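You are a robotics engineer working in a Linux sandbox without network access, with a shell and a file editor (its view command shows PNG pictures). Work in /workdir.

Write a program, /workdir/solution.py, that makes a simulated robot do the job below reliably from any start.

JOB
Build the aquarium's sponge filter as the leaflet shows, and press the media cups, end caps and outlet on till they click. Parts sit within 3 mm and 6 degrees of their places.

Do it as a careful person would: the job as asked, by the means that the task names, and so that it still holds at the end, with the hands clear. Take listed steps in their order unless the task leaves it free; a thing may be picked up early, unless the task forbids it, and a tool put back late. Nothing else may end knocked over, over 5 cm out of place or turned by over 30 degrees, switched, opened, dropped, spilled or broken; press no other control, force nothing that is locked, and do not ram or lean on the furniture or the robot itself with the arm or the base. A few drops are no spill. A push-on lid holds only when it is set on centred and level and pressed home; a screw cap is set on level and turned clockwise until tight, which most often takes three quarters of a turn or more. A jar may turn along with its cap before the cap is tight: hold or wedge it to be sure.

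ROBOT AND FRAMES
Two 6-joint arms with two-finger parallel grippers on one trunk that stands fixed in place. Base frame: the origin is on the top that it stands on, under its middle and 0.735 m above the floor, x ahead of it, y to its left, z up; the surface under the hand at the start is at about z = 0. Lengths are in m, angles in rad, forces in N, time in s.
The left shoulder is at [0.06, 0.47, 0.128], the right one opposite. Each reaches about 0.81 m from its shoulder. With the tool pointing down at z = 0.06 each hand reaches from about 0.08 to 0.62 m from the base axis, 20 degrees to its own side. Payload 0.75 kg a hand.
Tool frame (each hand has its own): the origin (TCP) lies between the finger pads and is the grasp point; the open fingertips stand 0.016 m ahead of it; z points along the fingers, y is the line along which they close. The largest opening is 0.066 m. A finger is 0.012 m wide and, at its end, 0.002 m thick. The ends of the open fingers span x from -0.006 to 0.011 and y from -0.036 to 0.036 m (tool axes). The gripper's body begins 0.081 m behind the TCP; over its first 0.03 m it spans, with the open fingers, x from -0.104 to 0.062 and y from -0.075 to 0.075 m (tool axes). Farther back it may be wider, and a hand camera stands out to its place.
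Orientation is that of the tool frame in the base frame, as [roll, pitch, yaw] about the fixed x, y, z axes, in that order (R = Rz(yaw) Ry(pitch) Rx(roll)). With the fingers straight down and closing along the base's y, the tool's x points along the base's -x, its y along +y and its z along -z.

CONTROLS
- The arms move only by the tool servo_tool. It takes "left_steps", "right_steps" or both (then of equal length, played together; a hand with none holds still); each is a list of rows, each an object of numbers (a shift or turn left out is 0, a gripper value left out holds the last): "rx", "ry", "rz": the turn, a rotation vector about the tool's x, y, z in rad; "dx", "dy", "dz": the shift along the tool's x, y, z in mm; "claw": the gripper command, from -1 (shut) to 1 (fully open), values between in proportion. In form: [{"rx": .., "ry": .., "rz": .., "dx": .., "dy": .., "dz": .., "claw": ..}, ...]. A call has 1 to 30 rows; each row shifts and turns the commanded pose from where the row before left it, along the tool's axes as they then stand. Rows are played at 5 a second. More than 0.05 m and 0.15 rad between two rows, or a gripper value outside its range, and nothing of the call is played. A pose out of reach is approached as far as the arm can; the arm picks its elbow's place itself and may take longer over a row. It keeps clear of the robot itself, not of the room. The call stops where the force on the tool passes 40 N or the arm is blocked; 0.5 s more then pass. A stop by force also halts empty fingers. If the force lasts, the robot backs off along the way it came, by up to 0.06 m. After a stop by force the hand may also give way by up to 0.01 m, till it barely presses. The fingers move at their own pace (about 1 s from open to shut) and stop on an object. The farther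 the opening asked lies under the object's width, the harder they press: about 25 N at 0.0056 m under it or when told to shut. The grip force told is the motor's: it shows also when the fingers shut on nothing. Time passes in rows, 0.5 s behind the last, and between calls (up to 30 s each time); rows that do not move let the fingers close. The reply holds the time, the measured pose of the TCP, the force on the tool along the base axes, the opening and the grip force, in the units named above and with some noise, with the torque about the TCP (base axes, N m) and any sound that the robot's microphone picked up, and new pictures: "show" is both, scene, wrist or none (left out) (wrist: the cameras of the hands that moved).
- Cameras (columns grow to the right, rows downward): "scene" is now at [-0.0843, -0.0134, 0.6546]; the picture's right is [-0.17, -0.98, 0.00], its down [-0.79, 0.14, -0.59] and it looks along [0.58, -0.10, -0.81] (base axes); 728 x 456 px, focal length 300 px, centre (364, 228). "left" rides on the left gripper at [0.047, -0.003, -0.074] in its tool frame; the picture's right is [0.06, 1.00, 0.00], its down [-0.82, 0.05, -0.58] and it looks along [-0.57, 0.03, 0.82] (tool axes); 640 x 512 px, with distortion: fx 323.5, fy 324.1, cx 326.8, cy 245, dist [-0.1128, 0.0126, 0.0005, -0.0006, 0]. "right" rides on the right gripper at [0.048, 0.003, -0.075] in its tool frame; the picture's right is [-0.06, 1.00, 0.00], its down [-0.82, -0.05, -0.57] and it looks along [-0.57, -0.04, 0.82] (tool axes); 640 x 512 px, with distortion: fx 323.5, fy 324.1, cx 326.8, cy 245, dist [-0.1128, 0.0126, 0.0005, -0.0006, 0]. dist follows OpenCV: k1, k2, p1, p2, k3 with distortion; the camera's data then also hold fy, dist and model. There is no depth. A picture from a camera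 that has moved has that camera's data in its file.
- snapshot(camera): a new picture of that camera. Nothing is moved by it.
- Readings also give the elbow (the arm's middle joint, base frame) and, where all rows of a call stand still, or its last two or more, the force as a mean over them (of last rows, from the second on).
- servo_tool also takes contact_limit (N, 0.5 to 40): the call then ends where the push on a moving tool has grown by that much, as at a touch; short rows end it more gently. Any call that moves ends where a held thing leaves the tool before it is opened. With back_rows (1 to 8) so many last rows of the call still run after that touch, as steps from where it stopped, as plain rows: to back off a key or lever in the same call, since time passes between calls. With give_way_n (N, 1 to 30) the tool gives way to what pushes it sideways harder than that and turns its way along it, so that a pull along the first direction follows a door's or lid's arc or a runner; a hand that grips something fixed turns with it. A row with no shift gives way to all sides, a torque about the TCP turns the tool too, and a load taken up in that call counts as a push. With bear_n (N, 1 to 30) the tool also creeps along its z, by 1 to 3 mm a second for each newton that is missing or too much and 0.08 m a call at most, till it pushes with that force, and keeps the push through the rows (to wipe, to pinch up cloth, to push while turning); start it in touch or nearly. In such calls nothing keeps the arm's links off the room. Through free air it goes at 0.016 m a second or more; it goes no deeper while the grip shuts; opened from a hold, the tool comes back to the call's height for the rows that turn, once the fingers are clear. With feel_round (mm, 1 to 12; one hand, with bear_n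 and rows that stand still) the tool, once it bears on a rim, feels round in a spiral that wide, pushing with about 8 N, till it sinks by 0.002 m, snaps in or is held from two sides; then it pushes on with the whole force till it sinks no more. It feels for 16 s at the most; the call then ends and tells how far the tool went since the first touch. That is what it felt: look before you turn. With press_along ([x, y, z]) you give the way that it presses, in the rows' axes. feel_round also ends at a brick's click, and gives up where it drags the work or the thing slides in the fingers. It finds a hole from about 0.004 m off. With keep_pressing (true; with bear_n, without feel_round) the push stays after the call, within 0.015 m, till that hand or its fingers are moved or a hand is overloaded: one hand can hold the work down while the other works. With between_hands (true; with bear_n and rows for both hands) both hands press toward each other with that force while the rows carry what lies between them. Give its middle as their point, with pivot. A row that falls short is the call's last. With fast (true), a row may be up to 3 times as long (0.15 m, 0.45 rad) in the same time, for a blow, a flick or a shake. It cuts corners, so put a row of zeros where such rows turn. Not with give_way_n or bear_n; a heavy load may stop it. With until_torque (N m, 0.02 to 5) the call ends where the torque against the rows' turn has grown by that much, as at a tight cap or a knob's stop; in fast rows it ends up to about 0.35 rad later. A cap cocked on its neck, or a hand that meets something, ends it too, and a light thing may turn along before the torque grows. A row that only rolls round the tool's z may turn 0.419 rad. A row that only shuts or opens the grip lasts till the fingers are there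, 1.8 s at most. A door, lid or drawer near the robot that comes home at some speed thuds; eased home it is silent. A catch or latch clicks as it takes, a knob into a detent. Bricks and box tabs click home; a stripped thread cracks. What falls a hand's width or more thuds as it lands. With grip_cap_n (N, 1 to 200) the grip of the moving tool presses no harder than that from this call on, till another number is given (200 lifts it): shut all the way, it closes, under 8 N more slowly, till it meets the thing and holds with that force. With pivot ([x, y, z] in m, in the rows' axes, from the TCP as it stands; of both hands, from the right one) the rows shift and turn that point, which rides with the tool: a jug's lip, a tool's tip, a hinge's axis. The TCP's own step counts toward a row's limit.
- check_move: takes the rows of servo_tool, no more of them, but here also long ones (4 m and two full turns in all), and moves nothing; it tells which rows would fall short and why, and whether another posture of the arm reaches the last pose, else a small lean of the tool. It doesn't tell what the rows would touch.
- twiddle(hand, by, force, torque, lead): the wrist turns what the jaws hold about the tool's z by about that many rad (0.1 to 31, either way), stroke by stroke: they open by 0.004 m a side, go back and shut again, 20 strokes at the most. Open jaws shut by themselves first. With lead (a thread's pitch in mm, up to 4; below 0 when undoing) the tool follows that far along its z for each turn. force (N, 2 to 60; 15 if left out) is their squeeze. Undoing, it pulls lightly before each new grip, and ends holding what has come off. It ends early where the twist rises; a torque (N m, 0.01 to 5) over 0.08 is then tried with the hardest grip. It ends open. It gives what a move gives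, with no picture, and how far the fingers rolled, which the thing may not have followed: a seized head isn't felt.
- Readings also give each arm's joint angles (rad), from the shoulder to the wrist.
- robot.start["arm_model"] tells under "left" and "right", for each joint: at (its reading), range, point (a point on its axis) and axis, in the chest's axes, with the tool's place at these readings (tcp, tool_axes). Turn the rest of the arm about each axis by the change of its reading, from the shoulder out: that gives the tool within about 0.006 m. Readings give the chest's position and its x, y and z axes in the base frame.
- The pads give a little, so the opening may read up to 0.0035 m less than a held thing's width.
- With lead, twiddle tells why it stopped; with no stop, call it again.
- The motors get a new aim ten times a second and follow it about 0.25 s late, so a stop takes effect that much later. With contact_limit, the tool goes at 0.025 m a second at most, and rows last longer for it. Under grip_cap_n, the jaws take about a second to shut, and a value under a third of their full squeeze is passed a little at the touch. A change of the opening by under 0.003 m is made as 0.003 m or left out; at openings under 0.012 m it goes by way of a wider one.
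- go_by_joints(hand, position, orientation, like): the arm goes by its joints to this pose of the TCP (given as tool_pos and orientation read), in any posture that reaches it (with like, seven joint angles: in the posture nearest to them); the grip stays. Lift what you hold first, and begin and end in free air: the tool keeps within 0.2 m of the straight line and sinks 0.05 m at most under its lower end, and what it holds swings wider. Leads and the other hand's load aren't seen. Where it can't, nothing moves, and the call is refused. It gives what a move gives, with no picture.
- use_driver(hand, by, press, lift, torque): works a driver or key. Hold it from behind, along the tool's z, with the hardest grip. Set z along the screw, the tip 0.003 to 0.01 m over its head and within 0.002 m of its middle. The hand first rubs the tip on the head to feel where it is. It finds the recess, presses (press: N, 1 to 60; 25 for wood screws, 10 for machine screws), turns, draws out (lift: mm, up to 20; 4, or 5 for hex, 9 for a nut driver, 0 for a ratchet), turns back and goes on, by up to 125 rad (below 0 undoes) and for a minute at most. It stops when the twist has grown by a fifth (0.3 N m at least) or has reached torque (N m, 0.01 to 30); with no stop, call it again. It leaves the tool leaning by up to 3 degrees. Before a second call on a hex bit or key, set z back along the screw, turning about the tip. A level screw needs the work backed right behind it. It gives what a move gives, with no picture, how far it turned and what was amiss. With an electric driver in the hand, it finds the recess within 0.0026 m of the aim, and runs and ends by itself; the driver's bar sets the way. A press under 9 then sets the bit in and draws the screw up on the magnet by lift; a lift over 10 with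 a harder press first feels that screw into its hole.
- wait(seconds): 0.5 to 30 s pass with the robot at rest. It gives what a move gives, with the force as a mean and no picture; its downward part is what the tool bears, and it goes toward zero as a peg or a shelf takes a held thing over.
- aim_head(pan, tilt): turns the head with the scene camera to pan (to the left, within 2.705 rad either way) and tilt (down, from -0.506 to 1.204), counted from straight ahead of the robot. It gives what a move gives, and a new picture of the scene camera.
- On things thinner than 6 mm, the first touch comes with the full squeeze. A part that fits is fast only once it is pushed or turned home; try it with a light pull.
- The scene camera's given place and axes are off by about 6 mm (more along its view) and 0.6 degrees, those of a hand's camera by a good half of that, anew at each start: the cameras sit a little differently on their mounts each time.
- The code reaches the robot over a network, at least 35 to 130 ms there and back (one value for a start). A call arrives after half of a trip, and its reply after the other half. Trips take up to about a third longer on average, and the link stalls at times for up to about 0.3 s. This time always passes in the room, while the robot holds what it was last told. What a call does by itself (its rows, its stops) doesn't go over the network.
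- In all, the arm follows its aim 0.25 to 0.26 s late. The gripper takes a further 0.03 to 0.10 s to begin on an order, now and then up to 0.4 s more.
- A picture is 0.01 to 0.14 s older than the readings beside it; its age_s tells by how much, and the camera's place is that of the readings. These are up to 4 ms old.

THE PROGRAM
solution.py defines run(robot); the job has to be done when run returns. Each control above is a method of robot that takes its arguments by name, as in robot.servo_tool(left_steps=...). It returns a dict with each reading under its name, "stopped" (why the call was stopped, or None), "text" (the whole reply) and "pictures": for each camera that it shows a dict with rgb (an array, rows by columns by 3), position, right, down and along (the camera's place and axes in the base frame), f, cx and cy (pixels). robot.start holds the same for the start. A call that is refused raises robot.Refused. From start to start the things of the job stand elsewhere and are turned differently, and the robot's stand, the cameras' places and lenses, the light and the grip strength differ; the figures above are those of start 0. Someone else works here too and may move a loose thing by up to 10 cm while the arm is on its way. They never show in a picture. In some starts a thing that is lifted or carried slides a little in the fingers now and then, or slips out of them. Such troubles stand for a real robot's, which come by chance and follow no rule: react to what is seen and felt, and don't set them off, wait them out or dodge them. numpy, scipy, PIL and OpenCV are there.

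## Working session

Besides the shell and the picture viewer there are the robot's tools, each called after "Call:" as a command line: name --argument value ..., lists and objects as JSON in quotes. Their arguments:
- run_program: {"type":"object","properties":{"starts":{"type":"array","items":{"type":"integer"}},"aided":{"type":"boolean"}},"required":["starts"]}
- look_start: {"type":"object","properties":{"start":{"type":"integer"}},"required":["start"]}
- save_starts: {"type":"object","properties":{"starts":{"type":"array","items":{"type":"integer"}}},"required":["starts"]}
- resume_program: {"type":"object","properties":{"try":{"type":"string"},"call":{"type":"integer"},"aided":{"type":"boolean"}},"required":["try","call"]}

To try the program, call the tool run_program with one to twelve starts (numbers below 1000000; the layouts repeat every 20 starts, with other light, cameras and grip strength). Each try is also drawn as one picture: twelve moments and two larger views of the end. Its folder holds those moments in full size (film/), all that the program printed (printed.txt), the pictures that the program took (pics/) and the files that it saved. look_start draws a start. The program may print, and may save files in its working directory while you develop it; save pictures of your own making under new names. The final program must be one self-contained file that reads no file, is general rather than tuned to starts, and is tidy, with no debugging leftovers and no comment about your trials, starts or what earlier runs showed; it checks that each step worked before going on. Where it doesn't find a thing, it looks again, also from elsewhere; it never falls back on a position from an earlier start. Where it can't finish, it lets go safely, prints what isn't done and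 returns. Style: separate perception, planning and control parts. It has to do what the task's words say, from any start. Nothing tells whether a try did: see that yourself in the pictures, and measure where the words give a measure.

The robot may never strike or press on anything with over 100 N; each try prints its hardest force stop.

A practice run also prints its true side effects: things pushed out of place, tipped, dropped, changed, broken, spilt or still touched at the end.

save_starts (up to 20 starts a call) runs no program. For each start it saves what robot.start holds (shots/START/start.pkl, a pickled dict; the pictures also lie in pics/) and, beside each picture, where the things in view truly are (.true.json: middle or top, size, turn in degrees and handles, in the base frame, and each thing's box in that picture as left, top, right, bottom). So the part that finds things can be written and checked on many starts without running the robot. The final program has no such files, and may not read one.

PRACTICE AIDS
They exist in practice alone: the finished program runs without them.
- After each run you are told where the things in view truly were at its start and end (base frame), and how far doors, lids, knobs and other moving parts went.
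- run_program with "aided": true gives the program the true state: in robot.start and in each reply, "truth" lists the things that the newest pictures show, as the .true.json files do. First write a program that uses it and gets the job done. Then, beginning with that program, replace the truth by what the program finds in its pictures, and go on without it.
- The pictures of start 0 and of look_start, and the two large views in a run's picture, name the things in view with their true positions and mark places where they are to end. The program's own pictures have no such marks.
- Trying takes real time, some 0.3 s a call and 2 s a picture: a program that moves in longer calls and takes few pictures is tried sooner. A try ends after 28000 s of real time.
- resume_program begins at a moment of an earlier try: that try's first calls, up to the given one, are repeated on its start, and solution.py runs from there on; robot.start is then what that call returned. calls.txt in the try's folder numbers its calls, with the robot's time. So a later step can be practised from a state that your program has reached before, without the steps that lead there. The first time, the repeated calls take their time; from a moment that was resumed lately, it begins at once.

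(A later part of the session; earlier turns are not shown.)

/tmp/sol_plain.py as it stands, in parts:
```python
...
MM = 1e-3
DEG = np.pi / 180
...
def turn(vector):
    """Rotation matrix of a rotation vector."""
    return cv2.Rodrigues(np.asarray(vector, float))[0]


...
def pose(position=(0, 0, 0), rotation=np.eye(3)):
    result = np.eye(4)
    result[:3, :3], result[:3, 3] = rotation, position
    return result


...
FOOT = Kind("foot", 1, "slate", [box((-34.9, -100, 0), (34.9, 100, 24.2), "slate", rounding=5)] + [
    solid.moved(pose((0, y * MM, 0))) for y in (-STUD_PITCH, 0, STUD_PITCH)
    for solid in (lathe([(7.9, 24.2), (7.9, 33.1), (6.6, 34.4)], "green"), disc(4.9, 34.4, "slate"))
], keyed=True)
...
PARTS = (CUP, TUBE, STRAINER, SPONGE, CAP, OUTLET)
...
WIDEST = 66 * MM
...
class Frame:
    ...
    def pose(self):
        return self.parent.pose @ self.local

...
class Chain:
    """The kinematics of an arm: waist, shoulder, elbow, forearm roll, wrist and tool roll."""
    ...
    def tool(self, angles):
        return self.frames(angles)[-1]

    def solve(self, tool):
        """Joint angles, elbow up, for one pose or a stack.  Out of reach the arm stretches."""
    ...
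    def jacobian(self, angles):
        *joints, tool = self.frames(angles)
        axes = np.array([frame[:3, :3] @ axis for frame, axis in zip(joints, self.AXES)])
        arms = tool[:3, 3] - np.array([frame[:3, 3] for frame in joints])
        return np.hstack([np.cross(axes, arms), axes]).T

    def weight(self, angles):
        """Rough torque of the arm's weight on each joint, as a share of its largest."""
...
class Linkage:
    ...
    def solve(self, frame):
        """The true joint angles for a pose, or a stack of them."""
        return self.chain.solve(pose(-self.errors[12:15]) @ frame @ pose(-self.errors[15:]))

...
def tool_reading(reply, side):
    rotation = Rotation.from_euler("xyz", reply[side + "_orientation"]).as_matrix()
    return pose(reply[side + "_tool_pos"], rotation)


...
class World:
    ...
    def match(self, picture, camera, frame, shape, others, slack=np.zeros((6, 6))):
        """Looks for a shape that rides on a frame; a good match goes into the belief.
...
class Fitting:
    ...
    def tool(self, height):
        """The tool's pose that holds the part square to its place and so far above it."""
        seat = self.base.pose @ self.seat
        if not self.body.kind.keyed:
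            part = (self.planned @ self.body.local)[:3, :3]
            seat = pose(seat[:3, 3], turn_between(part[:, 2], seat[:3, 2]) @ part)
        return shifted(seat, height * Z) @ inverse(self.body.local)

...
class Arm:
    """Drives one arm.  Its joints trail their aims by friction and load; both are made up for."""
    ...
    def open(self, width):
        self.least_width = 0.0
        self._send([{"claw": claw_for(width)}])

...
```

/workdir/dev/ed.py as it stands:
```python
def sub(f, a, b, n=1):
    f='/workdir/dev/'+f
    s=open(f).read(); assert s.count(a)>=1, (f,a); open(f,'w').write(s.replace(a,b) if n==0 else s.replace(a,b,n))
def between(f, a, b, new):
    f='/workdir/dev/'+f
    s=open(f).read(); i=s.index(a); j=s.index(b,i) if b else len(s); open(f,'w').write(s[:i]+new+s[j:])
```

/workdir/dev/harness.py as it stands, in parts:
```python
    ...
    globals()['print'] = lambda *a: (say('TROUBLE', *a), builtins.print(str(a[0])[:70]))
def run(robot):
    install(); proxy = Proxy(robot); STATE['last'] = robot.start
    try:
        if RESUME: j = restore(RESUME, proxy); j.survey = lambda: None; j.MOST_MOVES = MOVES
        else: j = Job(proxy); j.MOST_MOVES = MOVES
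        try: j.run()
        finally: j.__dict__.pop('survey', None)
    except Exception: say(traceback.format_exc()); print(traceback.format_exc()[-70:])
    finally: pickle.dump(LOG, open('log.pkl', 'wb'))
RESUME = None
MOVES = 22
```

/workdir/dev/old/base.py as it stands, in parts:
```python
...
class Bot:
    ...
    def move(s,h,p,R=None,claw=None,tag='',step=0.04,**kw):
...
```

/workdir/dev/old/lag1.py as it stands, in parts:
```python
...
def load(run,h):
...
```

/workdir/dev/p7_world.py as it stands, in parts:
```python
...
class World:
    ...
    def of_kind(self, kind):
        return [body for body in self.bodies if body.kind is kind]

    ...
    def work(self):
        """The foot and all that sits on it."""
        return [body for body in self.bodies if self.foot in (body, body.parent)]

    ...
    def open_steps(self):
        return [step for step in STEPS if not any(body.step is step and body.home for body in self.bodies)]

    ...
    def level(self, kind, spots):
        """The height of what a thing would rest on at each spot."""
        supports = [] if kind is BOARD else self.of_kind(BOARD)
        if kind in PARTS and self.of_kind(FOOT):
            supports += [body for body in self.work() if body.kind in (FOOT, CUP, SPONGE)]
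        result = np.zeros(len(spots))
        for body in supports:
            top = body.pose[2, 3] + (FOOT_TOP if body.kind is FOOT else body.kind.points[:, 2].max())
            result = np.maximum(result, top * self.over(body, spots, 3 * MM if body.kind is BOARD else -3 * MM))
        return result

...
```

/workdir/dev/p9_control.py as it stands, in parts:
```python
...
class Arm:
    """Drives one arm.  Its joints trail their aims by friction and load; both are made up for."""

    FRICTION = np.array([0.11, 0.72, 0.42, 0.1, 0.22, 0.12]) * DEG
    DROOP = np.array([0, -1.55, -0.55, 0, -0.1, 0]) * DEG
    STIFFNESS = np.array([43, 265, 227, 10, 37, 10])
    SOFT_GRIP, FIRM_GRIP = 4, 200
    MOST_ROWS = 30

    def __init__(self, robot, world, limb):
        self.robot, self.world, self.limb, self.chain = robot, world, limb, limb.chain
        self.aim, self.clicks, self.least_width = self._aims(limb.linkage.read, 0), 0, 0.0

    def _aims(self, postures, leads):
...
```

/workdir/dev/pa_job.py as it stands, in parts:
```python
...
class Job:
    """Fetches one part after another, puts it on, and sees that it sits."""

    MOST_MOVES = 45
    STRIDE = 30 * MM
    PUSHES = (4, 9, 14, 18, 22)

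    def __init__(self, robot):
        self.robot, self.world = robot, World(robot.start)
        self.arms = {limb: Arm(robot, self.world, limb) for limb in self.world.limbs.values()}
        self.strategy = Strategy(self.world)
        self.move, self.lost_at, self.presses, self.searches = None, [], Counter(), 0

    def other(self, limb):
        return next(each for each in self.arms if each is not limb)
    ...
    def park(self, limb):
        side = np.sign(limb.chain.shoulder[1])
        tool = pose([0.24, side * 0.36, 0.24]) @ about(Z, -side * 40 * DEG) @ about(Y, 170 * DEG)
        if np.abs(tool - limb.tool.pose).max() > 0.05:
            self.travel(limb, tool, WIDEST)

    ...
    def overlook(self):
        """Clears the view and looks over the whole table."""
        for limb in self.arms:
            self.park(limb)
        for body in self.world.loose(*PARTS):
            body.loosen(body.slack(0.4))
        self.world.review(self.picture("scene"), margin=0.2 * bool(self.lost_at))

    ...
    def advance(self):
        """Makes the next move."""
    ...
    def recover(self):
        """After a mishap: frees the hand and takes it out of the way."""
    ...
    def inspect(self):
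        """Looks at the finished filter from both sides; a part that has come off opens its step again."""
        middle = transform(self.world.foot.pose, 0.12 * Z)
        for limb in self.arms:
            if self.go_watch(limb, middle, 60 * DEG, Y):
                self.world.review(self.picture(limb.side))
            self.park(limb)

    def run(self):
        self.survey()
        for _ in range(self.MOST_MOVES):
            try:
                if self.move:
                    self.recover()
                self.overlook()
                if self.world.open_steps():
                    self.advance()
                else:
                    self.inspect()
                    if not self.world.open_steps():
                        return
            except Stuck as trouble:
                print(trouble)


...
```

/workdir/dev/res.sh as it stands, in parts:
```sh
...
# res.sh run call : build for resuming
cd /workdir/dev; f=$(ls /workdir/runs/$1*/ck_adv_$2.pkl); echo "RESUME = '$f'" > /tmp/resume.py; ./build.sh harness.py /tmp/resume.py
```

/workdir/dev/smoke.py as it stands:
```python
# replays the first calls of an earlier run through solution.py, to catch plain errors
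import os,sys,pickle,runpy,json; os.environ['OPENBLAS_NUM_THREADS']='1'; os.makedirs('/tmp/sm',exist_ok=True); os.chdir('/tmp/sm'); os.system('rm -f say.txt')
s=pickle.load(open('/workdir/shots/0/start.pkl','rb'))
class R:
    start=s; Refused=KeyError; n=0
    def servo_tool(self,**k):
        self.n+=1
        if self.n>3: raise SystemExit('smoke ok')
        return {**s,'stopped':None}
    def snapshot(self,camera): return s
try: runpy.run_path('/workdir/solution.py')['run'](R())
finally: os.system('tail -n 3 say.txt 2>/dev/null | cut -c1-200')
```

```bash
cd /workdir/dev; cat > leanx2.py <<'EOF'
import sys,pickle,glob,re,numpy as np
sys.path.insert(0,'/tmp'); from sol_plain import *
np.set_printoptions(precision=2,suppress=True,linewidth=200)
s0=pickle.load(open('/workdir/shots/0/start.pkl','rb'))
ch={h:Chain(s0['arm_model'][h],s0['chest position']) for h in('left','right')}
rows=[]
for d in sorted(sum([glob.glob('/workdir/runs/%s*'%a) for a in sys.argv[1:]],[])):
    L=pickle.load(open(d+'/log.pkl','rb')); leans={}
    for l in open(d+'/say.txt'):
        m=re.match(r'\[(\d+)\] +lean (\d+)',l)
        if m: leans[int(m[1])]=int(m[2])
    st=pickle.load(open('/workdir/shots/%d/start.pkl'%(int(d.split('start')[1])%20),'rb'))
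    cmd={h:None for h in ch}
    for n,(name,k,o) in enumerate(L,1):
        if name!='servo_tool': continue
        h='left' if 'left_steps' in k else 'right'; c=ch[h]
        if cmd[h] is None:
            other=[x[2] for x in L if x[0]=='servo_tool'][0]
            T=tool_reading(st,h); q=c.solve(T); cmd[h]=c.tool(q+Arm.DROOP*c.weight(q))
        for r in k[h+'_steps']:
            cmd[h]=cmd[h]@pose(np.array([r.get(x,0) for x in('dx','dy','dz')])*MM,turn([r.get(x,0) for x in('rx','ry','rz')]))
        if o['stopped']: break
        q=c.solve(tool_reading(o,h)); a=c.solve(cmd[h]); J=c.jacobian(q)
        W=-np.r_[o[h+'_ft_force'],o[h+'_wrist_torque']]
        rows.append(np.r_[leans.get(n,-1),(a-q-Arm.DROOP*c.weight(q)),J.T@W,W,int(d.split('start')[1]),h=='left'])
R=np.array(rows)
for key in np.unique(R[:,-2:],axis=0):
    S=R[(R[:,-2:]==key).all(1)]; out=[]
    for j in range(6):
        p=np.polyfit(S[:,1+j],S[:,7+j],1); out.append('%6.1f(%.2f|%.2f)'%(p[0],(S[:,7+j]-np.polyval(p,S[:,1+j])).std(),S[:,7+j].std()))
    print(key,*out)
S=R[R[:,0]>=9]; S=S[np.argsort(-abs(S[:,10]))[:8]]; print(np.c_[S[:,0],S[:,1:7]/DEG,S[:,7:19]])
EOF
python3 leanx2.py 018
```

```text
[21.  0.]   -0.3(0.58|0.58)    4.5(2.39|2.48)   -0.8(2.51|2.52)    1.4(0.43|0.45)   -0.4(1.45|1.45)   -0.0(0.05|0.05)
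[21.  1.]   40.3(0.64|0.66)  145.2(1.80|2.84)  209.1(1.88|2.93)   23.4(0.24|0.29)   30.2(1.56|1.58)   -1.8(0.05|0.05)
[22.  0.]    1.1(0.61|0.61)   10.9(2.34|2.36)   -2.4(2.53|2.54)    6.1(0.58|0.62)    6.9(1.33|1.40)   -0.0(0.05|0.05)
[22.  1.]    2.3(0.63|0.63)   17.7(2.27|2.37)    7.8(2.22|2.31)    4.6(0.29|0.30)   -7.3(1.37|1.40)   -0.2(0.05|0.05)
[24.  0.]    0.3(0.25|0.25)   96.1(2.17|2.79)    1.9(2.71|2.71)   -1.5(0.12|0.12)   10.6(1.32|1.37)    0.1(0.05|0.05)
[24.  1.]    0.8(0.16|0.18)   -0.8(1.53|1.54)   -3.9(2.15|2.16)   -0.9(0.11|0.13)    3.8(1.36|1.38)    0.2(0.03|0.04)
[26.  0.]   -0.2(0.54|0.54)   15.5(2.47|2.55)   -3.5(2.79|2.82)    3.2(0.40|0.43)    3.0(1.49|1.52)    0.0(0.05|0.05)
[26.  1.]    3.6(0.69|0.69)   42.5(1.85|2.12)    7.9(2.27|2.32)    3.9(0.22|0.23)   -5.5(1.48|1.49)   -0.0(0.05|0.05)
[28.  0.]   18.4(0.46|0.47)  116.3(1.69|2.34)  173.5(2.08|2.66)   15.4(0.30|0.32)   47.6(1.39|1.44)   -0.4(0.05|0.05)
[28.  1.]   -0.3(0.49|0.50)    2.5(2.21|2.22)    6.4(2.59|2.66)    0.0(0.26|0.26)   -3.1(1.36|1.37)   -0.1(0.05|0.05)
[29.  0.]    0.1(0.53|0.53)   31.3(2.31|2.50)   -4.7(2.54|2.57)    2.8(0.55|0.57)    7.4(1.20|1.28)   -0.0(0.05|0.05)
[29.  1.]   -3.3(0.57|0.58)   32.7(2.28|2.44)   14.4(2.95|3.04)    6.1(0.31|0.32)   -8.6(1.83|1.85)    0.2(0.05|0.05)
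[[  9.    -3.37  -7.18  10.92  -4.55   0.96  -2.35  -0.6   12.05   7.81  -4.9   -0.32  -0.05  -4.9   -8.7  -26.6   -0.27  -0.65  -0.01]
 [  9.    -4.93  -5.83  14.51  -6.03  -2.93  -6.56  -1.17  10.86   6.03  -4.63  -1.72   0.09   0.4   -4.3  -26.1   -0.62  -0.52   0.18]
 [  9.    -4.72  -7.23  12.11  -0.36   2.4   -5.38  -0.53   9.34   8.52  -2.85   1.44  -0.28  -0.3   -2.9  -20.    -0.59  -0.26   0.12]
 [  9.    11.07  24.8  -45.4    1.9   25.87  -4.     2.11  10.58   4.55   2.85  -1.26   0.21  -0.     8.5  -18.7    0.1    0.45  -0.19]
 [  9.     5.67 -12.62   9.9   -8.92  -1.07  11.51  -0.67   9.07   8.05  -2.84   0.47  -0.18  -1.2   -3.7  -18.4   -0.42  -0.38  -0.21]
 [  9.    -2.73  -7.57  11.1   -2.91   1.12  -1.9   -1.44   9.45   4.32  -2.83  -1.06  -0.02   5.3    2.6  -17.7   -0.55  -0.17   0.23]
 [  9.    -2.51  -7.69   6.73  -9.55   1.58   7.52  -0.05   9.14   7.91  -2.51  -1.32  -0.22  -0.8   -1.7  -17.8   -0.55  -0.18   0.05]
 [  9.    16.56   4.57  -6.84 -15.2   -4.44  23.88  -0.56   9.33   7.82  -2.34   1.28  -0.09   0.1   -1.8  -18.4   -0.44  -0.16  -0.04]]
```

```bash
cd /workdir/dev; cat > leanx2.py <<'EOF'
import sys,pickle,glob,re,numpy as np
sys.path.insert(0,'/tmp'); from sol_plain import *
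np.set_printoptions(precision=2,suppress=True,linewidth=200)
s0=pickle.load(open('/workdir/shots/0/start.pkl','rb'))
ch={h:Chain(s0['arm_model'][h],s0['chest position']) for h in('left','right')}
rows=[]
for d in sorted(sum([glob.glob('/workdir/runs/%s*'%a) for a in sys.argv[1:]],[])):
    L=pickle.load(open(d+'/log.pkl','rb')); prev=None
    for n,(name,k,o) in enumerate(L,1):
        if name!='servo_tool': continue
        h='left' if 'left_steps' in k else 'right'; c=ch[h]
        if prev is not None and not o['stopped'] and not prev['stopped']:
            T=tool_reading(prev,h); cmd=T
            for r in k[h+'_steps']:
                cmd=cmd@pose(np.array([r.get(x,0) for x in('dx','dy','dz')])*MM,turn([r.get(x,0) for x in('rx','ry','rz')]))
            q0=c.solve(T); q=c.solve(tool_reading(o,h)); a=c.solve(cmd)
            tq=lambda o,q:c.jacobian(q).T@-np.r_[o[h+'_ft_force'],o[h+'_wrist_torque']]
            if np.linalg.norm((cmd-T)[:3,3])<0.04 and 'claw' not in k[h+'_steps'][0]: rows.append(np.r_[a-q,tq(o,q)-tq(prev,q0),int(d.split('start')[1]),h=='left'])
        prev=o
R=np.array(rows)
for key in np.unique(R[:,-2:],axis=0):
    S=R[(R[:,-2:]==key).all(1)]; out=[]
    for j in range(6):
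        p=np.polyfit(S[:,j],S[:,6+j],1); out.append('%6.1f(%.2f|%.2f)'%(p[0],(S[:,6+j]-np.polyval(p,S[:,j])).std(),S[:,6+j].std()))
    print(key,len(S),*out)
EOF
python3 leanx2.py 018
```

```text
[21.  0.] 79  151.4(0.75|0.91)  170.2(2.31|3.36)  220.4(2.27|3.26)   44.6(0.36|0.57)   11.1(1.81|1.81)    2.2(0.07|0.07)
[21.  1.] 26   -2.5(0.41|0.41)  142.9(2.60|3.39)  328.2(2.01|3.93)   18.6(0.18|0.21)  -22.8(2.21|2.22)   -0.9(0.09|0.09)
[22.  0.] 89   82.3(0.82|0.90)  186.7(2.13|3.41)  239.9(2.13|3.28)   51.5(0.49|0.91)   13.4(1.64|1.64)   -0.3(0.07|0.07)
[22.  1.] 48   52.3(0.44|0.47)  192.0(1.66|3.07)  207.3(1.61|2.62)   41.7(0.25|0.33)   22.0(1.12|1.14)   -1.7(0.05|0.05)
[24.  0.] 84   37.9(0.42|0.44)  181.8(1.51|2.74)  183.4(2.08|2.69)   24.4(0.32|0.37)   46.4(1.32|1.37)    0.8(0.05|0.05)
[24.  1.] 53    3.6(0.75|0.75)   84.6(2.53|2.74)  294.5(2.17|3.60)   18.4(0.27|0.29)  -56.3(2.17|2.22)    0.2(0.06|0.06)
[26.  0.] 71   22.1(0.62|0.62)  183.4(2.07|3.56)  288.8(2.01|3.56)   44.7(0.41|0.64)    6.4(1.53|1.53)    1.7(0.09|0.09)
[26.  1.] 48   26.2(0.45|0.46)  146.6(1.73|2.70)  178.3(1.76|2.42)   27.1(0.20|0.24)   -5.5(1.40|1.41)    4.8(0.07|0.08)
[28.  0.] 63   25.3(0.59|0.60)  194.9(1.83|3.27)  264.2(1.84|3.22)   43.4(0.36|0.46)   28.6(1.38|1.39)    1.0(0.08|0.08)
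[28.  1.] 47   65.7(0.41|0.45)  209.3(1.63|3.20)  270.2(1.67|3.28)   40.7(0.21|0.33)   56.8(1.20|1.27)    2.1(0.07|0.07)
[29.  0.] 66   86.6(0.60|0.66)  196.6(2.05|3.62)  277.7(1.97|3.53)   56.0(0.32|0.86)   11.2(1.52|1.53)    1.4(0.08|0.08)
[29.  1.] 65   60.1(0.66|0.69)  110.6(2.56|2.98)  268.2(2.84|3.82)   48.6(0.25|0.36)  -18.4(2.41|2.41)    3.7(0.06|0.06)
```

```bash
cd /workdir/dev; cp p*_*.py bak/; python3 - <<'EOF'
from ed import *
sub('p9_control.py','STIFFNESS = np.array([43, 265, 227, 10, 37, 10])','STIFFNESS = np.array([60, 265, 227, 45, 45, 20])')
sub('pa_job.py','''    MOST_MOVES = 45
    STRIDE = 30 * MM
    PUSHES = (4, 9, 14, 18, 22)
''','''    MOST_MOVES = 60
    MOST_FAILURES = 7
    STRIDE = 30 * MM
    PUSHES = (4, 9, 14, 18, 22, 26)
''')
between('pa_job.py','    def run(self):','def run(robot)','''    def attempt(self, action):
        """Tells whether an action ran to its end."""
        try:
            action()
            return True
        except (Stuck, self.robot.Refused, np.linalg.LinAlgError) as trouble:
            print(trouble)
            return False

    def proceed(self):
        """One round of the work: the next move or, after the last, a look at the result."""
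        if self.move:
            self.recover()
        self.overlook()
        if self.world.open_steps():
            self.advance()
        else:
            self.inspect()

    def stand_clear(self):
        if self.move:
            self.recover()
        for limb in self.arms:
            self.park(limb)

    def run(self):
        self.attempt(self.survey)
        failures = 0
        for _ in range(self.MOST_MOVES):
            failures = 0 if self.attempt(self.proceed) else failures + 1
            if self.finished or failures == self.MOST_FAILURES:
                break
        if not any(self.attempt(self.stand_clear) for _ in range(3)) and self.move:
            self.attempt(lambda: self.arms[self.move.carry.limb].open(WIDEST))
        for step in self.world.open_steps():
            print("not done: the %s is not home on its place" % step.kind.name)


''')
sub('pa_job.py','''            self.park(limb)

    def attempt''','''            self.park(limb)
        self.finished = not self.world.open_steps()

    def attempt''')
sub('pa_job.py','''        self.move, self.lost_at, self.presses, self.searches = None, [], Counter(), 0
''','''        self.move, self.lost_at, self.presses, self.searches = None, [], Counter(), 0
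        self.finished = False
''')
sub('p7_world.py','''        return [body for body in self.bodies if self.foot in (body, body.parent)]''','''        return [body for body in self.bodies if body.kind is FOOT or isinstance(body.parent, Body)]''')
sub('p7_world.py','''        if kind in PARTS and self.of_kind(FOOT):''','''        if kind in PARTS:''')
sub('harness.py','MOVES = 22','MOVES = 30')
EOF
./build.sh harness.py && python3 smoke.py
```

```text
2162 ../solution.py
[0]   see left !spon:1.00/165/6.3 tube:0.90/174/4.7
[0]   see right foot:0.96/393/4.6 spon:0.99/160/6.0
[3]   see scene boar:0.99/379/4.4
smoke ok
```

Call:
run_program --starts '[40,41,42,43,44,45,46,47,48,49,50,51]' --aided true

```text
start 40: the program ran to its end; ended at 1040 s after 405 calls; force stops 0; side effects: none; picture: runs/019_start40/film.png
truly, at the start (base frame, m): strainer middle [0.288, 0.119, 0.052], turned -114.0 degrees; filter sponge middle [0.346, 0.266, 0.039], turned -109.0 degrees; strainer middle [0.416, -0.15, 0.052], turned 152.0 degrees; filter sponge middle [0.386, -0.336, 0.039], turned 97.0 degrees; lift tube middle [0.469, 0.055, 0.089], turned -90.0 degrees; media cup middle [0.486, 0.121, 0.032], turned 167.0 degrees; end cap middle [0.44, 0.271, 0.018], turned 98.0 degrees; media cup middle [0.301, -0.163, 0.032], turned -56.0 degrees; end cap middle [0.293, -0.323, 0.018], turned -134.0 degrees; outlet middle [0.476, -0.123, 0.021], turned 94.0 degrees; weighted filter foot middle [0.34, -0.015, 0.026], turned -90.0 degrees; work board middle [0.362, -0.015, 0.012], turned -90.0 degrees; leaflet middle [0.643, -0.093, 0.133], turned -89.0 degrees
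truly, at the end (base frame, m): filter sponge middle [0.338, 0.049, 0.113], turned 51.0 degrees; filter sponge middle [0.337, -0.078, 0.113], turned -28.0 degrees; lift tube middle [0.338, -0.014, 0.113], turned -116.0 degrees; media cup middle [0.337, -0.078, 0.056], turned 150.0 degrees; end cap middle [0.338, 0.05, 0.152], turned 86.0 degrees; media cup middle [0.338, 0.05, 0.056], turned -56.0 degrees; end cap middle [0.337, -0.078, 0.152], turned -44.0 degrees; outlet middle [0.331, -0.015, 0.199], turned -89.0 degrees; weighted filter foot middle [0.337, -0.014, 0.026], turned -90.0 degrees; work board middle [0.362, -0.015, 0.012], turned -90.0 degrees
the outlet is not where it was
the outlet is not where it was

start 41: the program ran to its end; ended at 900 s after 373 calls; force stops 0; side effects: none; picture: runs/019_start41/film.png
truly, at the start (base frame, m): strainer middle [0.494, -0.144, 0.052], turned -117.0 degrees; filter sponge middle [0.422, 0.326, 0.039], turned -179.0 degrees; strainer middle [0.412, -0.146, 0.052], turned -29.0 degrees; filter sponge middle [0.341, -0.263, 0.039], turned -89.0 degrees; lift tube middle [0.469, 0.055, 0.089], turned -90.0 degrees; media cup middle [0.345, 0.153, 0.032], turned 41.0 degrees; end cap middle [0.372, 0.27, 0.018], turned -11.0 degrees; media cup middle [0.286, -0.163, 0.032], turned 108.0 degrees; end cap middle [0.437, -0.353, 0.018], turned 145.0 degrees; outlet middle [0.415, -0.1, 0.021], turned -3.0 degrees; weighted filter foot middle [0.34, -0.015, 0.026], turned -90.0 degrees; work board middle [0.362, -0.015, 0.012], turned -90.0 degrees; leaflet middle [0.658, 0.015, 0.133], turned -92.0 degrees
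truly, at the end (base frame, m): filter sponge middle [0.336, 0.043, 0.113], turned -26.0 degrees; filter sponge middle [0.332, -0.085, 0.113], turned 140.0 degrees; lift tube middle [0.334, -0.022, 0.113], turned -65.0 degrees; media cup middle [0.336, 0.043, 0.056], turned 21.0 degrees; end cap middle [0.332, -0.085, 0.152], turned 101.0 degrees; media cup middle [0.332, -0.085, 0.056], turned -18.0 degrees; end cap middle [0.336, 0.042, 0.152], turned 3.0 degrees; outlet middle [0.328, -0.022, 0.199], turned -90.0 degrees; weighted filter foot middle [0.334, -0.021, 0.026], turned -92.0 degrees; work board middle [0.362, -0.015, 0.012], turned -90.0 degrees

start 42: the program ran to its end; ended at 982 s after 417 calls; force stops 0; side effects: none; picture: runs/019_start42/film.png
truly, at the start (base frame, m): strainer middle [0.484, 0.12, 0.052], turned -166.0 degrees; filter sponge middle [0.36, 0.354, 0.039], turned -90.0 degrees; strainer middle [0.419, -0.113, 0.035], turned -39.0 degrees; filter sponge middle [0.398, -0.252, 0.039], turned -109.0 degrees; lift tube middle [0.469, 0.055, 0.089], turned -90.0 degrees; media cup middle [0.486, 0.19, 0.032], turned 39.0 degrees; end cap middle [0.323, 0.28, 0.018], turned -18.0 degrees; media cup middle [0.278, -0.239, 0.032], turned -164.0 degrees; end cap middle [0.461, -0.328, 0.018], turned 75.0 degrees; outlet middle [0.414, -0.082, 0.021], turned 94.0 degrees; weighted filter foot middle [0.339, -0.015, 0.026], turned -90.0 degrees; work board middle [0.362, -0.015, 0.012], turned -90.0 degrees; leaflet middle [0.654, 0.049, 0.133], turned -89.0 degrees
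truly, at the end (base frame, m): filter sponge middle [0.337, 0.048, 0.113], turned 26.0 degrees; filter sponge middle [0.337, -0.079, 0.113], turned -86.0 degrees; lift tube middle [0.337, -0.016, 0.113], turned -65.0 degrees; media cup middle [0.336, 0.048, 0.056], turned 23.0 degrees; end cap middle [0.337, -0.079, 0.152], turned 84.0 degrees; media cup middle [0.337, -0.08, 0.056], turned -135.0 degrees; end cap middle [0.336, 0.048, 0.152], turned -89.0 degrees; outlet middle [0.331, -0.016, 0.199], turned -89.0 degrees; weighted filter foot middle [0.337, -0.016, 0.026], turned -90.0 degrees; work board middle [0.362, -0.015, 0.012], turned -90.0 degrees

start 43: the program ran to its end; ended at 901 s after 414 calls; force stops 0; side effects: none; picture: runs/019_start43/film.png
truly, at the start (base frame, m): strainer middle [0.416, 0.201, 0.052], turned 32.0 degrees; filter sponge middle [0.466, 0.369, 0.039], turned 167.0 degrees; strainer middle [0.454, -0.116, 0.052], turned -16.0 degrees; filter sponge middle [0.449, -0.242, 0.039], turned 113.0 degrees; lift tube middle [0.469, 0.155, 0.089], turned -90.0 degrees; media cup middle [0.484, 0.288, 0.032], turned -158.0 degrees; end cap middle [0.334, 0.361, 0.018], turned -105.0 degrees; media cup middle [0.28, -0.09, 0.032], turned -90.0 degrees; end cap middle [0.283, -0.215, 0.018], turned 91.0 degrees; outlet middle [0.48, -0.045, 0.021], turned -60.0 degrees; weighted filter foot middle [0.34, 0.085, 0.026], turned -90.0 degrees; work board middle [0.362, 0.085, 0.012], turned -90.0 degrees; leaflet middle [0.667, 0.064, 0.133], turned -90.0 degrees
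truly, at the end (base frame, m): filter sponge middle [0.339, 0.151, 0.113], turned 139.0 degrees; filter sponge middle [0.339, 0.023, 0.113], turned 163.0 degrees; lift tube middle [0.339, 0.087, 0.113], turned 85.0 degrees; media cup middle [0.338, 0.023, 0.056], turned 39.0 degrees; end cap middle [0.338, 0.152, 0.152], turned 148.0 degrees; media cup middle [0.338, 0.151, 0.056], turned -64.0 degrees; end cap middle [0.339, 0.023, 0.152], turned -31.0 degrees; outlet middle [0.332, 0.086, 0.199], turned -88.0 degrees; weighted filter foot middle [0.338, 0.087, 0.026], turned -90.0 degrees; work board middle [0.362, 0.085, 0.012], turned -90.0 degrees
the left arm stopped in row 9 (left hand): the held thing left the too

start 44: the program ran to its end; ended at 991 s after 409 calls; force stops 0; side effects: none; picture: runs/019_start44/film.png
truly, at the start (base frame, m): strainer middle [0.341, 0.175, 0.052], turned 12.0 degrees; filter sponge middle [0.445, 0.255, 0.039], turned -70.0 degrees; strainer middle [0.288, -0.217, 0.052], turned -66.0 degrees; filter sponge middle [0.447, -0.363, 0.039], turned 39.0 degrees; lift tube middle [0.47, 0.055, 0.089], turned -90.0 degrees; media cup middle [0.487, 0.116, 0.032], turned 84.0 degrees; end cap middle [0.288, 0.325, 0.018], turned -165.0 degrees; media cup middle [0.49, -0.123, 0.032], turned 73.0 degrees; end cap middle [0.516, -0.195, 0.018], turned 166.0 degrees; outlet middle [0.415, -0.078, 0.021], turned 72.0 degrees; weighted filter foot middle [0.34, -0.015, 0.026], turned -90.0 degrees; work board middle [0.362, -0.015, 0.012], turned -90.0 degrees; leaflet middle [0.664, -0.027, 0.133], turned -90.0 degrees
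truly, at the end (base frame, m): filter sponge middle [0.338, 0.053, 0.113], turned -93.0 degrees; filter sponge middle [0.338, -0.075, 0.113], turned 71.0 degrees; lift tube middle [0.338, -0.012, 0.113], turned -59.0 degrees; media cup middle [0.337, -0.075, 0.056], turned 64.0 degrees; end cap middle [0.337, -0.075, 0.152], turned -49.0 degrees; media cup middle [0.338, 0.053, 0.056], turned 100.0 degrees; end cap middle [0.338, 0.052, 0.152], turned -162.0 degrees; outlet middle [0.331, -0.012, 0.199], turned -88.0 degrees; weighted filter foot middle [0.338, -0.011, 0.026], turned -90.0 degrees; work board middle [0.362, -0.015, 0.012], turned -90.0 degrees
the outlet is not where it was

start 45: the program ran to its end; ended at 923 s after 387 calls; force stops 0; side effects: none; picture: runs/019_start45/film.png
truly, at the start (base frame, m): strainer middle [0.454, 0.146, 0.052], turned 77.0 degrees; filter sponge middle [0.317, 0.34, 0.039], turned -34.0 degrees; strainer middle [0.486, -0.224, 0.052], turned 41.0 degrees; filter sponge middle [0.373, -0.368, 0.039], turned 110.0 degrees; lift tube middle [0.469, 0.055, 0.089], turned -90.0 degrees; media cup middle [0.312, 0.139, 0.032], turned -70.0 degrees; end cap middle [0.404, 0.277, 0.018], turned -108.0 degrees; media cup middle [0.484, -0.154, 0.032], turned 25.0 degrees; end cap middle [0.31, -0.248, 0.018], turned 51.0 degrees; outlet middle [0.43, -0.024, 0.021], turned 153.0 degrees; weighted filter foot middle [0.34, -0.015, 0.026], turned -90.0 degrees; work board middle [0.362, -0.015, 0.012], turned -90.0 degrees; leaflet middle [0.652, 0.047, 0.133], turned -93.0 degrees
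truly, at the end (base frame, m): filter sponge middle [0.335, 0.047, 0.113], turned 105.0 degrees; filter sponge middle [0.337, -0.082, 0.113], turned -2.0 degrees; lift tube middle [0.336, -0.018, 0.113], turned -62.0 degrees; media cup middle [0.336, 0.047, 0.056], turned -78.0 degrees; end cap middle [0.336, 0.047, 0.152], turned -62.0 degrees; media cup middle [0.337, -0.081, 0.056], turned 144.0 degrees; end cap middle [0.336, -0.082, 0.152], turned -13.0 degrees; outlet middle [0.33, -0.018, 0.199], turned -87.0 degrees; weighted filter foot middle [0.336, -0.017, 0.026], turned -90.0 degrees; work board middle [0.362, -0.015, 0.012], turned -90.0 degrees

start 46: the program ran to its end; ended at 864 s after 378 calls; force stops 0; side effects: none; picture: runs/019_start46/film.png
truly, at the start (base frame, m): strainer middle [0.505, 0.16, 0.052], turned 109.0 degrees; filter sponge middle [0.448, 0.25, 0.039], turned -56.0 degrees; strainer middle [0.417, -0.039, 0.052], turned 65.0 degrees; filter sponge middle [0.354, -0.294, 0.039], turned 29.0 degrees; lift tube middle [0.469, 0.055, 0.089], turned -90.0 degrees; media cup middle [0.279, 0.16, 0.032], turned -90.0 degrees; end cap middle [0.445, 0.325, 0.018], turned 104.0 degrees; media cup middle [0.313, -0.176, 0.032], turned 142.0 degrees; end cap middle [0.514, -0.097, 0.018], turned -18.0 degrees; outlet middle [0.503, -0.039, 0.021], turned -56.0 degrees; weighted filter foot middle [0.339, -0.015, 0.026], turned -90.0 degrees; work board middle [0.362, -0.015, 0.012], turned -90.0 degrees; leaflet middle [0.655, 0.018, 0.133], turned -89.0 degrees
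truly, at the end (base frame, m): filter sponge middle [0.338, 0.047, 0.113], turned -73.0 degrees; filter sponge middle [0.338, -0.081, 0.113], turned -106.0 degrees; lift tube middle [0.338, -0.017, 0.113], turned -139.0 degrees; media cup middle [0.337, -0.081, 0.056], turned 137.0 degrees; end cap middle [0.338, 0.047, 0.152], turned 119.0 degrees; media cup middle [0.338, 0.047, 0.056], turned 159.0 degrees; end cap middle [0.337, -0.081, 0.152], turned -53.0 degrees; outlet middle [0.332, -0.018, 0.199], turned -89.0 degrees; weighted filter foot middle [0.338, -0.017, 0.026], turned -91.0 degrees; work board middle [0.362, -0.015, 0.012], turned -90.0 degrees

start 47: the program ran to its end; ended at 1127 s after 352 calls; force stops 0; side effects: none; picture: runs/019_start47/film.png
truly, at the start (base frame, m): strainer middle [0.473, -0.139, 0.052], turned 60.0 degrees; filter sponge middle [0.368, 0.27, 0.039], turned -109.0 degrees; strainer middle [0.35, -0.167, 0.052], turned -178.0 degrees; filter sponge middle [0.389, -0.359, 0.039], turned -15.0 degrees; lift tube middle [0.469, 0.055, 0.089], turned -90.0 degrees; media cup middle [0.33, 0.168, 0.032], turned -133.0 degrees; end cap middle [0.448, 0.28, 0.018], turned -19.0 degrees; media cup middle [0.279, -0.19, 0.032], turned -90.0 degrees; end cap middle [0.478, -0.28, 0.018], turned -137.0 degrees; outlet middle [0.454, -0.085, 0.021], turned -80.0 degrees; weighted filter foot middle [0.339, -0.015, 0.026], turned -90.0 degrees; work board middle [0.362, -0.015, 0.012], turned -90.0 degrees; leaflet middle [0.665, 0.011, 0.133], turned -90.0 degrees
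truly, at the end (base frame, m): strainer middle [0.341, 0.049, 0.111], turned -31.0 degrees; filter sponge middle [0.546, -0.063, 0.025], turned -180.0 degrees; strainer middle [0.339, -0.079, 0.111], turned 27.0 degrees; filter sponge middle [0.341, 0.049, 0.113], turned 117.0 degrees; lift tube middle [0.337, -0.03, 0.114], turned -66.0 degrees; media cup middle [0.341, 0.049, 0.056], turned -138.0 degrees; end cap middle [0.448, 0.28, 0.018], turned -19.0 degrees; media cup middle [0.339, -0.079, 0.056], turned -104.0 degrees; end cap middle [0.478, -0.28, 0.018], turned -137.0 degrees; outlet middle [0.253, -0.334, 0.021], turned 60.0 degrees; weighted filter foot middle [0.34, -0.015, 0.026], turned -91.0 degrees; work board middle [0.362, -0.015, 0.012], turned -90.0 degrees
the left arm stopped in row 17 (left hand): the held thing left the to
there is no way to take a sponge
there is no way to take a sponge
there is no way to take a sponge
there is no way to take a sponge
there is no way to take a sponge
there is no way to take a sponge
there is no way to take a sponge
not done: the sponge is not home on its place
not done: the end cap is not home on its place
not done: the end cap is not home on its place
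not done: the outlet is not home on its place

start 48: the program ran to its end; ended at 892 s after 383 calls; force stops 0; side effects: none; picture: runs/019_start48/film.png
truly, at the start (base frame, m): strainer middle [0.306, 0.201, 0.052], turned -105.0 degrees; filter sponge middle [0.43, 0.285, 0.039], turned 177.0 degrees; strainer middle [0.495, -0.145, 0.052], turned -129.0 degrees; filter sponge middle [0.451, -0.276, 0.039], turned 24.0 degrees; lift tube middle [0.469, 0.055, 0.089], turned -90.0 degrees; media cup middle [0.464, 0.175, 0.032], turned 57.0 degrees; end cap middle [0.319, 0.312, 0.018], turned 49.0 degrees; media cup middle [0.352, -0.242, 0.032], turned 69.0 degrees; end cap middle [0.356, -0.371, 0.018], turned 113.0 degrees; outlet middle [0.438, -0.165, 0.021], turned 105.0 degrees; weighted filter foot middle [0.34, -0.015, 0.026], turned -90.0 degrees; work board middle [0.362, -0.015, 0.012], turned -90.0 degrees; leaflet middle [0.662, -0.003, 0.133], turned -89.0 degrees
truly, at the end (base frame, m): filter sponge middle [0.337, 0.045, 0.113], turned 145.0 degrees; filter sponge middle [0.337, -0.083, 0.113], turned 59.0 degrees; lift tube middle [0.338, -0.019, 0.113], turned -114.0 degrees; media cup middle [0.337, 0.045, 0.056], turned 26.0 degrees; end cap middle [0.337, -0.083, 0.152], turned 153.0 degrees; media cup middle [0.337, -0.083, 0.056], turned 88.0 degrees; end cap middle [0.337, 0.045, 0.152], turned 31.0 degrees; outlet middle [0.331, -0.019, 0.199], turned -89.0 degrees; weighted filter foot middle [0.337, -0.019, 0.026], turned -90.0 degrees; work board middle [0.362, -0.015, 0.012], turned -90.0 degrees
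the end cap is not where it was

start 49: the program ran to its end; ended at 1011 s after 408 calls; force stops 0; side effects: none; picture: runs/019_start49/film.png
truly, at the start (base frame, m): strainer middle [0.512, 0.086, 0.052], turned -20.0 degrees; filter sponge middle [0.478, 0.248, 0.039], turned -173.0 degrees; strainer middle [0.311, 0.064, 0.02], turned 135.0 degrees; filter sponge middle [0.41, -0.365, 0.039], turned -54.0 degrees; lift tube middle [0.469, 0.005, 0.089], turned -90.0 degrees; media cup middle [0.298, 0.101, 0.032], turned 80.0 degrees; end cap middle [0.335, 0.192, 0.018], turned 93.0 degrees; media cup middle [0.473, -0.235, 0.032], turned -67.0 degrees; end cap middle [0.317, -0.301, 0.018], turned -91.0 degrees; outlet middle [0.425, -0.122, 0.021], turned 98.0 degrees; weighted filter foot middle [0.34, -0.065, 0.026], turned -90.0 degrees; work board middle [0.362, -0.065, 0.012], turned -90.0 degrees; leaflet middle [0.661, -0.078, 0.133], turned -89.0 degrees
truly, at the end (base frame, m): filter sponge middle [0.336, 0.001, 0.113], turned 147.0 degrees; filter sponge middle [0.338, -0.126, 0.113], turned -31.0 degrees; lift tube middle [0.336, -0.063, 0.113], turned -97.0 degrees; media cup middle [0.336, 0.001, 0.056], turned 80.0 degrees; end cap middle [0.337, -0.126, 0.152], turned 170.0 degrees; media cup middle [0.338, -0.127, 0.056], turned -52.0 degrees; end cap middle [0.336, 0.001, 0.152], turned 140.0 degrees; outlet middle [0.33, -0.063, 0.199], turned -88.0 degrees; weighted filter foot middle [0.337, -0.063, 0.026], turned -89.0 degrees; work board middle [0.362, -0.065, 0.012], turned -90.0 degrees
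there is no free way for the right arm

start 50: the program ran to its end; ended at 930 s after 411 calls; force stops 0; side effects: none; picture: runs/019_start50/film.png
truly, at the start (base frame, m): strainer middle [0.342, 0.126, 0.052], turned 148.0 degrees; filter sponge middle [0.471, 0.303, 0.039], turned 54.0 degrees; strainer middle [0.487, -0.244, 0.052], turned 169.0 degrees; filter sponge middle [0.462, -0.346, 0.039], turned 152.0 degrees; lift tube middle [0.47, 0.055, 0.089], turned -90.0 degrees; media cup middle [0.49, 0.145, 0.032], turned -43.0 degrees; end cap middle [0.397, 0.316, 0.018], turned 115.0 degrees; media cup middle [0.486, -0.051, 0.032], turned 106.0 degrees; end cap middle [0.287, -0.317, 0.018], turned -132.0 degrees; outlet middle [0.42, -0.235, 0.021], turned 81.0 degrees; weighted filter foot middle [0.34, -0.015, 0.026], turned -90.0 degrees; work board middle [0.362, -0.015, 0.012], turned -90.0 degrees; leaflet middle [0.663, -0.128, 0.133], turned -89.0 degrees
truly, at the end (base frame, m): filter sponge middle [0.337, 0.046, 0.113], turned 16.0 degrees; filter sponge middle [0.336, -0.082, 0.113], turned -173.0 degrees; lift tube middle [0.336, -0.018, 0.113], turned -71.0 degrees; media cup middle [0.335, -0.082, 0.056], turned -60.0 degrees; end cap middle [0.337, 0.046, 0.152], turned -51.0 degrees; media cup middle [0.336, 0.046, 0.056], turned 115.0 degrees; end cap middle [0.335, -0.082, 0.152], turned -28.0 degrees; outlet middle [0.33, -0.018, 0.199], turned -89.0 degrees; weighted filter foot middle [0.336, -0.018, 0.026], turned -91.0 degrees; work board middle [0.362, -0.015, 0.012], turned -90.0 degrees

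start 51: the program ran to its end; ended at 940 s after 397 calls; force stops 0; side effects: none; picture: runs/019_start51/film.png
truly, at the start (base frame, m): strainer middle [0.33, 0.115, 0.052], turned 103.0 degrees; filter sponge middle [0.31, 0.312, 0.039], turned 135.0 degrees; strainer middle [0.273, -0.088, 0.052], turned -66.0 degrees; filter sponge middle [0.324, -0.341, 0.039], turned -105.0 degrees; lift tube middle [0.469, 0.055, 0.089], turned -90.0 degrees; media cup middle [0.34, 0.178, 0.032], turned -101.0 degrees; end cap middle [0.313, 0.24, 0.018], turned -54.0 degrees; media cup middle [0.475, -0.098, 0.032], turned 42.0 degrees; end cap middle [0.409, -0.342, 0.018], turned 5.0 degrees; outlet middle [0.457, -0.186, 0.021], turned -14.0 degrees; weighted filter foot middle [0.34, -0.015, 0.026], turned -90.0 degrees; work board middle [0.362, -0.015, 0.012], turned -90.0 degrees; leaflet middle [0.659, -0.055, 0.133], turned -91.0 degrees
truly, at the end (base frame, m): filter sponge middle [0.335, 0.05, 0.113], turned -100.0 degrees; filter sponge middle [0.337, -0.079, 0.113], turned 81.0 degrees; lift tube middle [0.336, -0.014, 0.113], turned -106.0 degrees; media cup middle [0.337, -0.078, 0.056], turned -17.0 degrees; end cap middle [0.335, 0.05, 0.152], turned 106.0 degrees; media cup middle [0.335, 0.05, 0.056], turned 76.0 degrees; end cap middle [0.337, -0.079, 0.152], turned -93.0 degrees; outlet middle [0.33, -0.014, 0.199], turned -91.0 degrees; weighted filter foot middle [0.336, -0.014, 0.026], turned -89.0 degrees; work board middle [0.362, -0.015, 0.012], turned -90.0 degrees
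```

```bash
cd /workdir/dev; for s in $(seq 40 51); do f=../runs/019_start$s/say.txt; echo "== $s clicks $(grep -c 'CHECK.*click True' $f) nothome $(grep -c 'home False' $f) $(grep 'CHECK outl' $f | cut -c1-80)"; grep -E 'TROUBLE|refute.*True' $f | cut -c1-170 | uniq -f1 | head -5; done; python3 leanx.py 019 | head -3
```

```text
== 40 clicks 5 nothome 0 [393] CHECK outl click True home True [-0.5 -0.3  1.7  0.9 -0.4  1.3] outlet [33
[19] TROUBLE the outlet is not where it was
== 41 clicks 5 nothome 0 [362] CHECK outl click True home True [-0.4 -0.7  1.8  0.7 -0.3  1.2] outlet [32
[16]    refute right media cup True 3254 misfit 0.70 share -0.63 [ 294. -164.   32.] cup [345, 153, 32] t0; cup [282, -250, 32] t0
== 42 clicks 5 nothome 0 [407] CHECK outl click True home True [-0.1 -0.4  1.   0.6  0.5  1.1] outlet [33
== 43 clicks 5 nothome 0 [403] CHECK outl click True home True [-0.5 -0.8  1.3  0.7 -0.2  1.8] outlet [33
[26] TROUBLE the left arm stopped in row 9 (left hand): the held thing left the tool; the commanded pose is now the measured one
== 44 clicks 5 nothome 0 [398] CHECK outl click True home True [-0.2 -0.4  1.   0.7 -0.2  2. ] outlet [33
[22] TROUBLE the outlet is not where it was
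== 45 clicks 5 nothome 0 [375] CHECK outl click True home True [ 0.1 -0.3  1.7  0.5 -0.9  1.6] outlet [33
== 46 clicks 5 nothome 0 [366] CHECK outl click True home True [-0.1 -0.4  1.4  0.5 -0.3  1.3] outlet [33
== 47 clicks 2 nothome 0 
[242] TROUBLE the left arm stopped in row 17 (left hand): the held thing left the tool; the commanded pose is now the measured one
[276]    refute right sponge True 4215 misfit 0.98 share -0.94 [ 398. -361.   38.] sponge [546, -63, 25] t90; sponge [481, -384, 39] t0
[314] TROUBLE there is no way to take a sponge
[352] TROUBLE not done: the sponge is not home on its place
[352] TROUBLE not done: the end cap is not home on its place
== 48 clicks 5 nothome 0 [372] CHECK outl click True home True [-0.   0.2  0.9  0.6 -0.2  0. ] outlet [33
[300]    refute left end cap True 798 misfit 0.87 share -0.84 [326. 320.  18.] cap [228, 324, 18] t0; cap [337, 45, 152] t0
[300] TROUBLE the end cap is not where it was
== 49 clicks 5 nothome 0 [397] CHECK outl click True home True [-0.5  0.3  1.   0.8 -0.4  0.5] outlet [33
[184] TROUBLE there is no free way for the right arm
== 50 clicks 5 nothome 0 [400] CHECK outl click True home True [-0.4 -0.1  1.5 -0.4  0.6  1.3] outlet [33
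== 51 clicks 5 nothome 0 [386] CHECK outl click True home True [-0.1  0.2  1.4  0.8  0.3 -1.2] outlet [33
[157]    refute left strainer True 122 misfit 0.88 share 0.00 [338.  48. 112.] strainer [330, 115, 52] t0; strainer [336, 48, 111] t0
313
3 134 moved/lead -0.03215230251061098 rms 0.39319605349550757 resid 0.3749682118200725 read/lead 1.363225645530889
4 100 moved/lead -0.032021115316672524 rms 0.45657094287618794 resid 0.46537515276359337 read/lead 1.881651529304913
```

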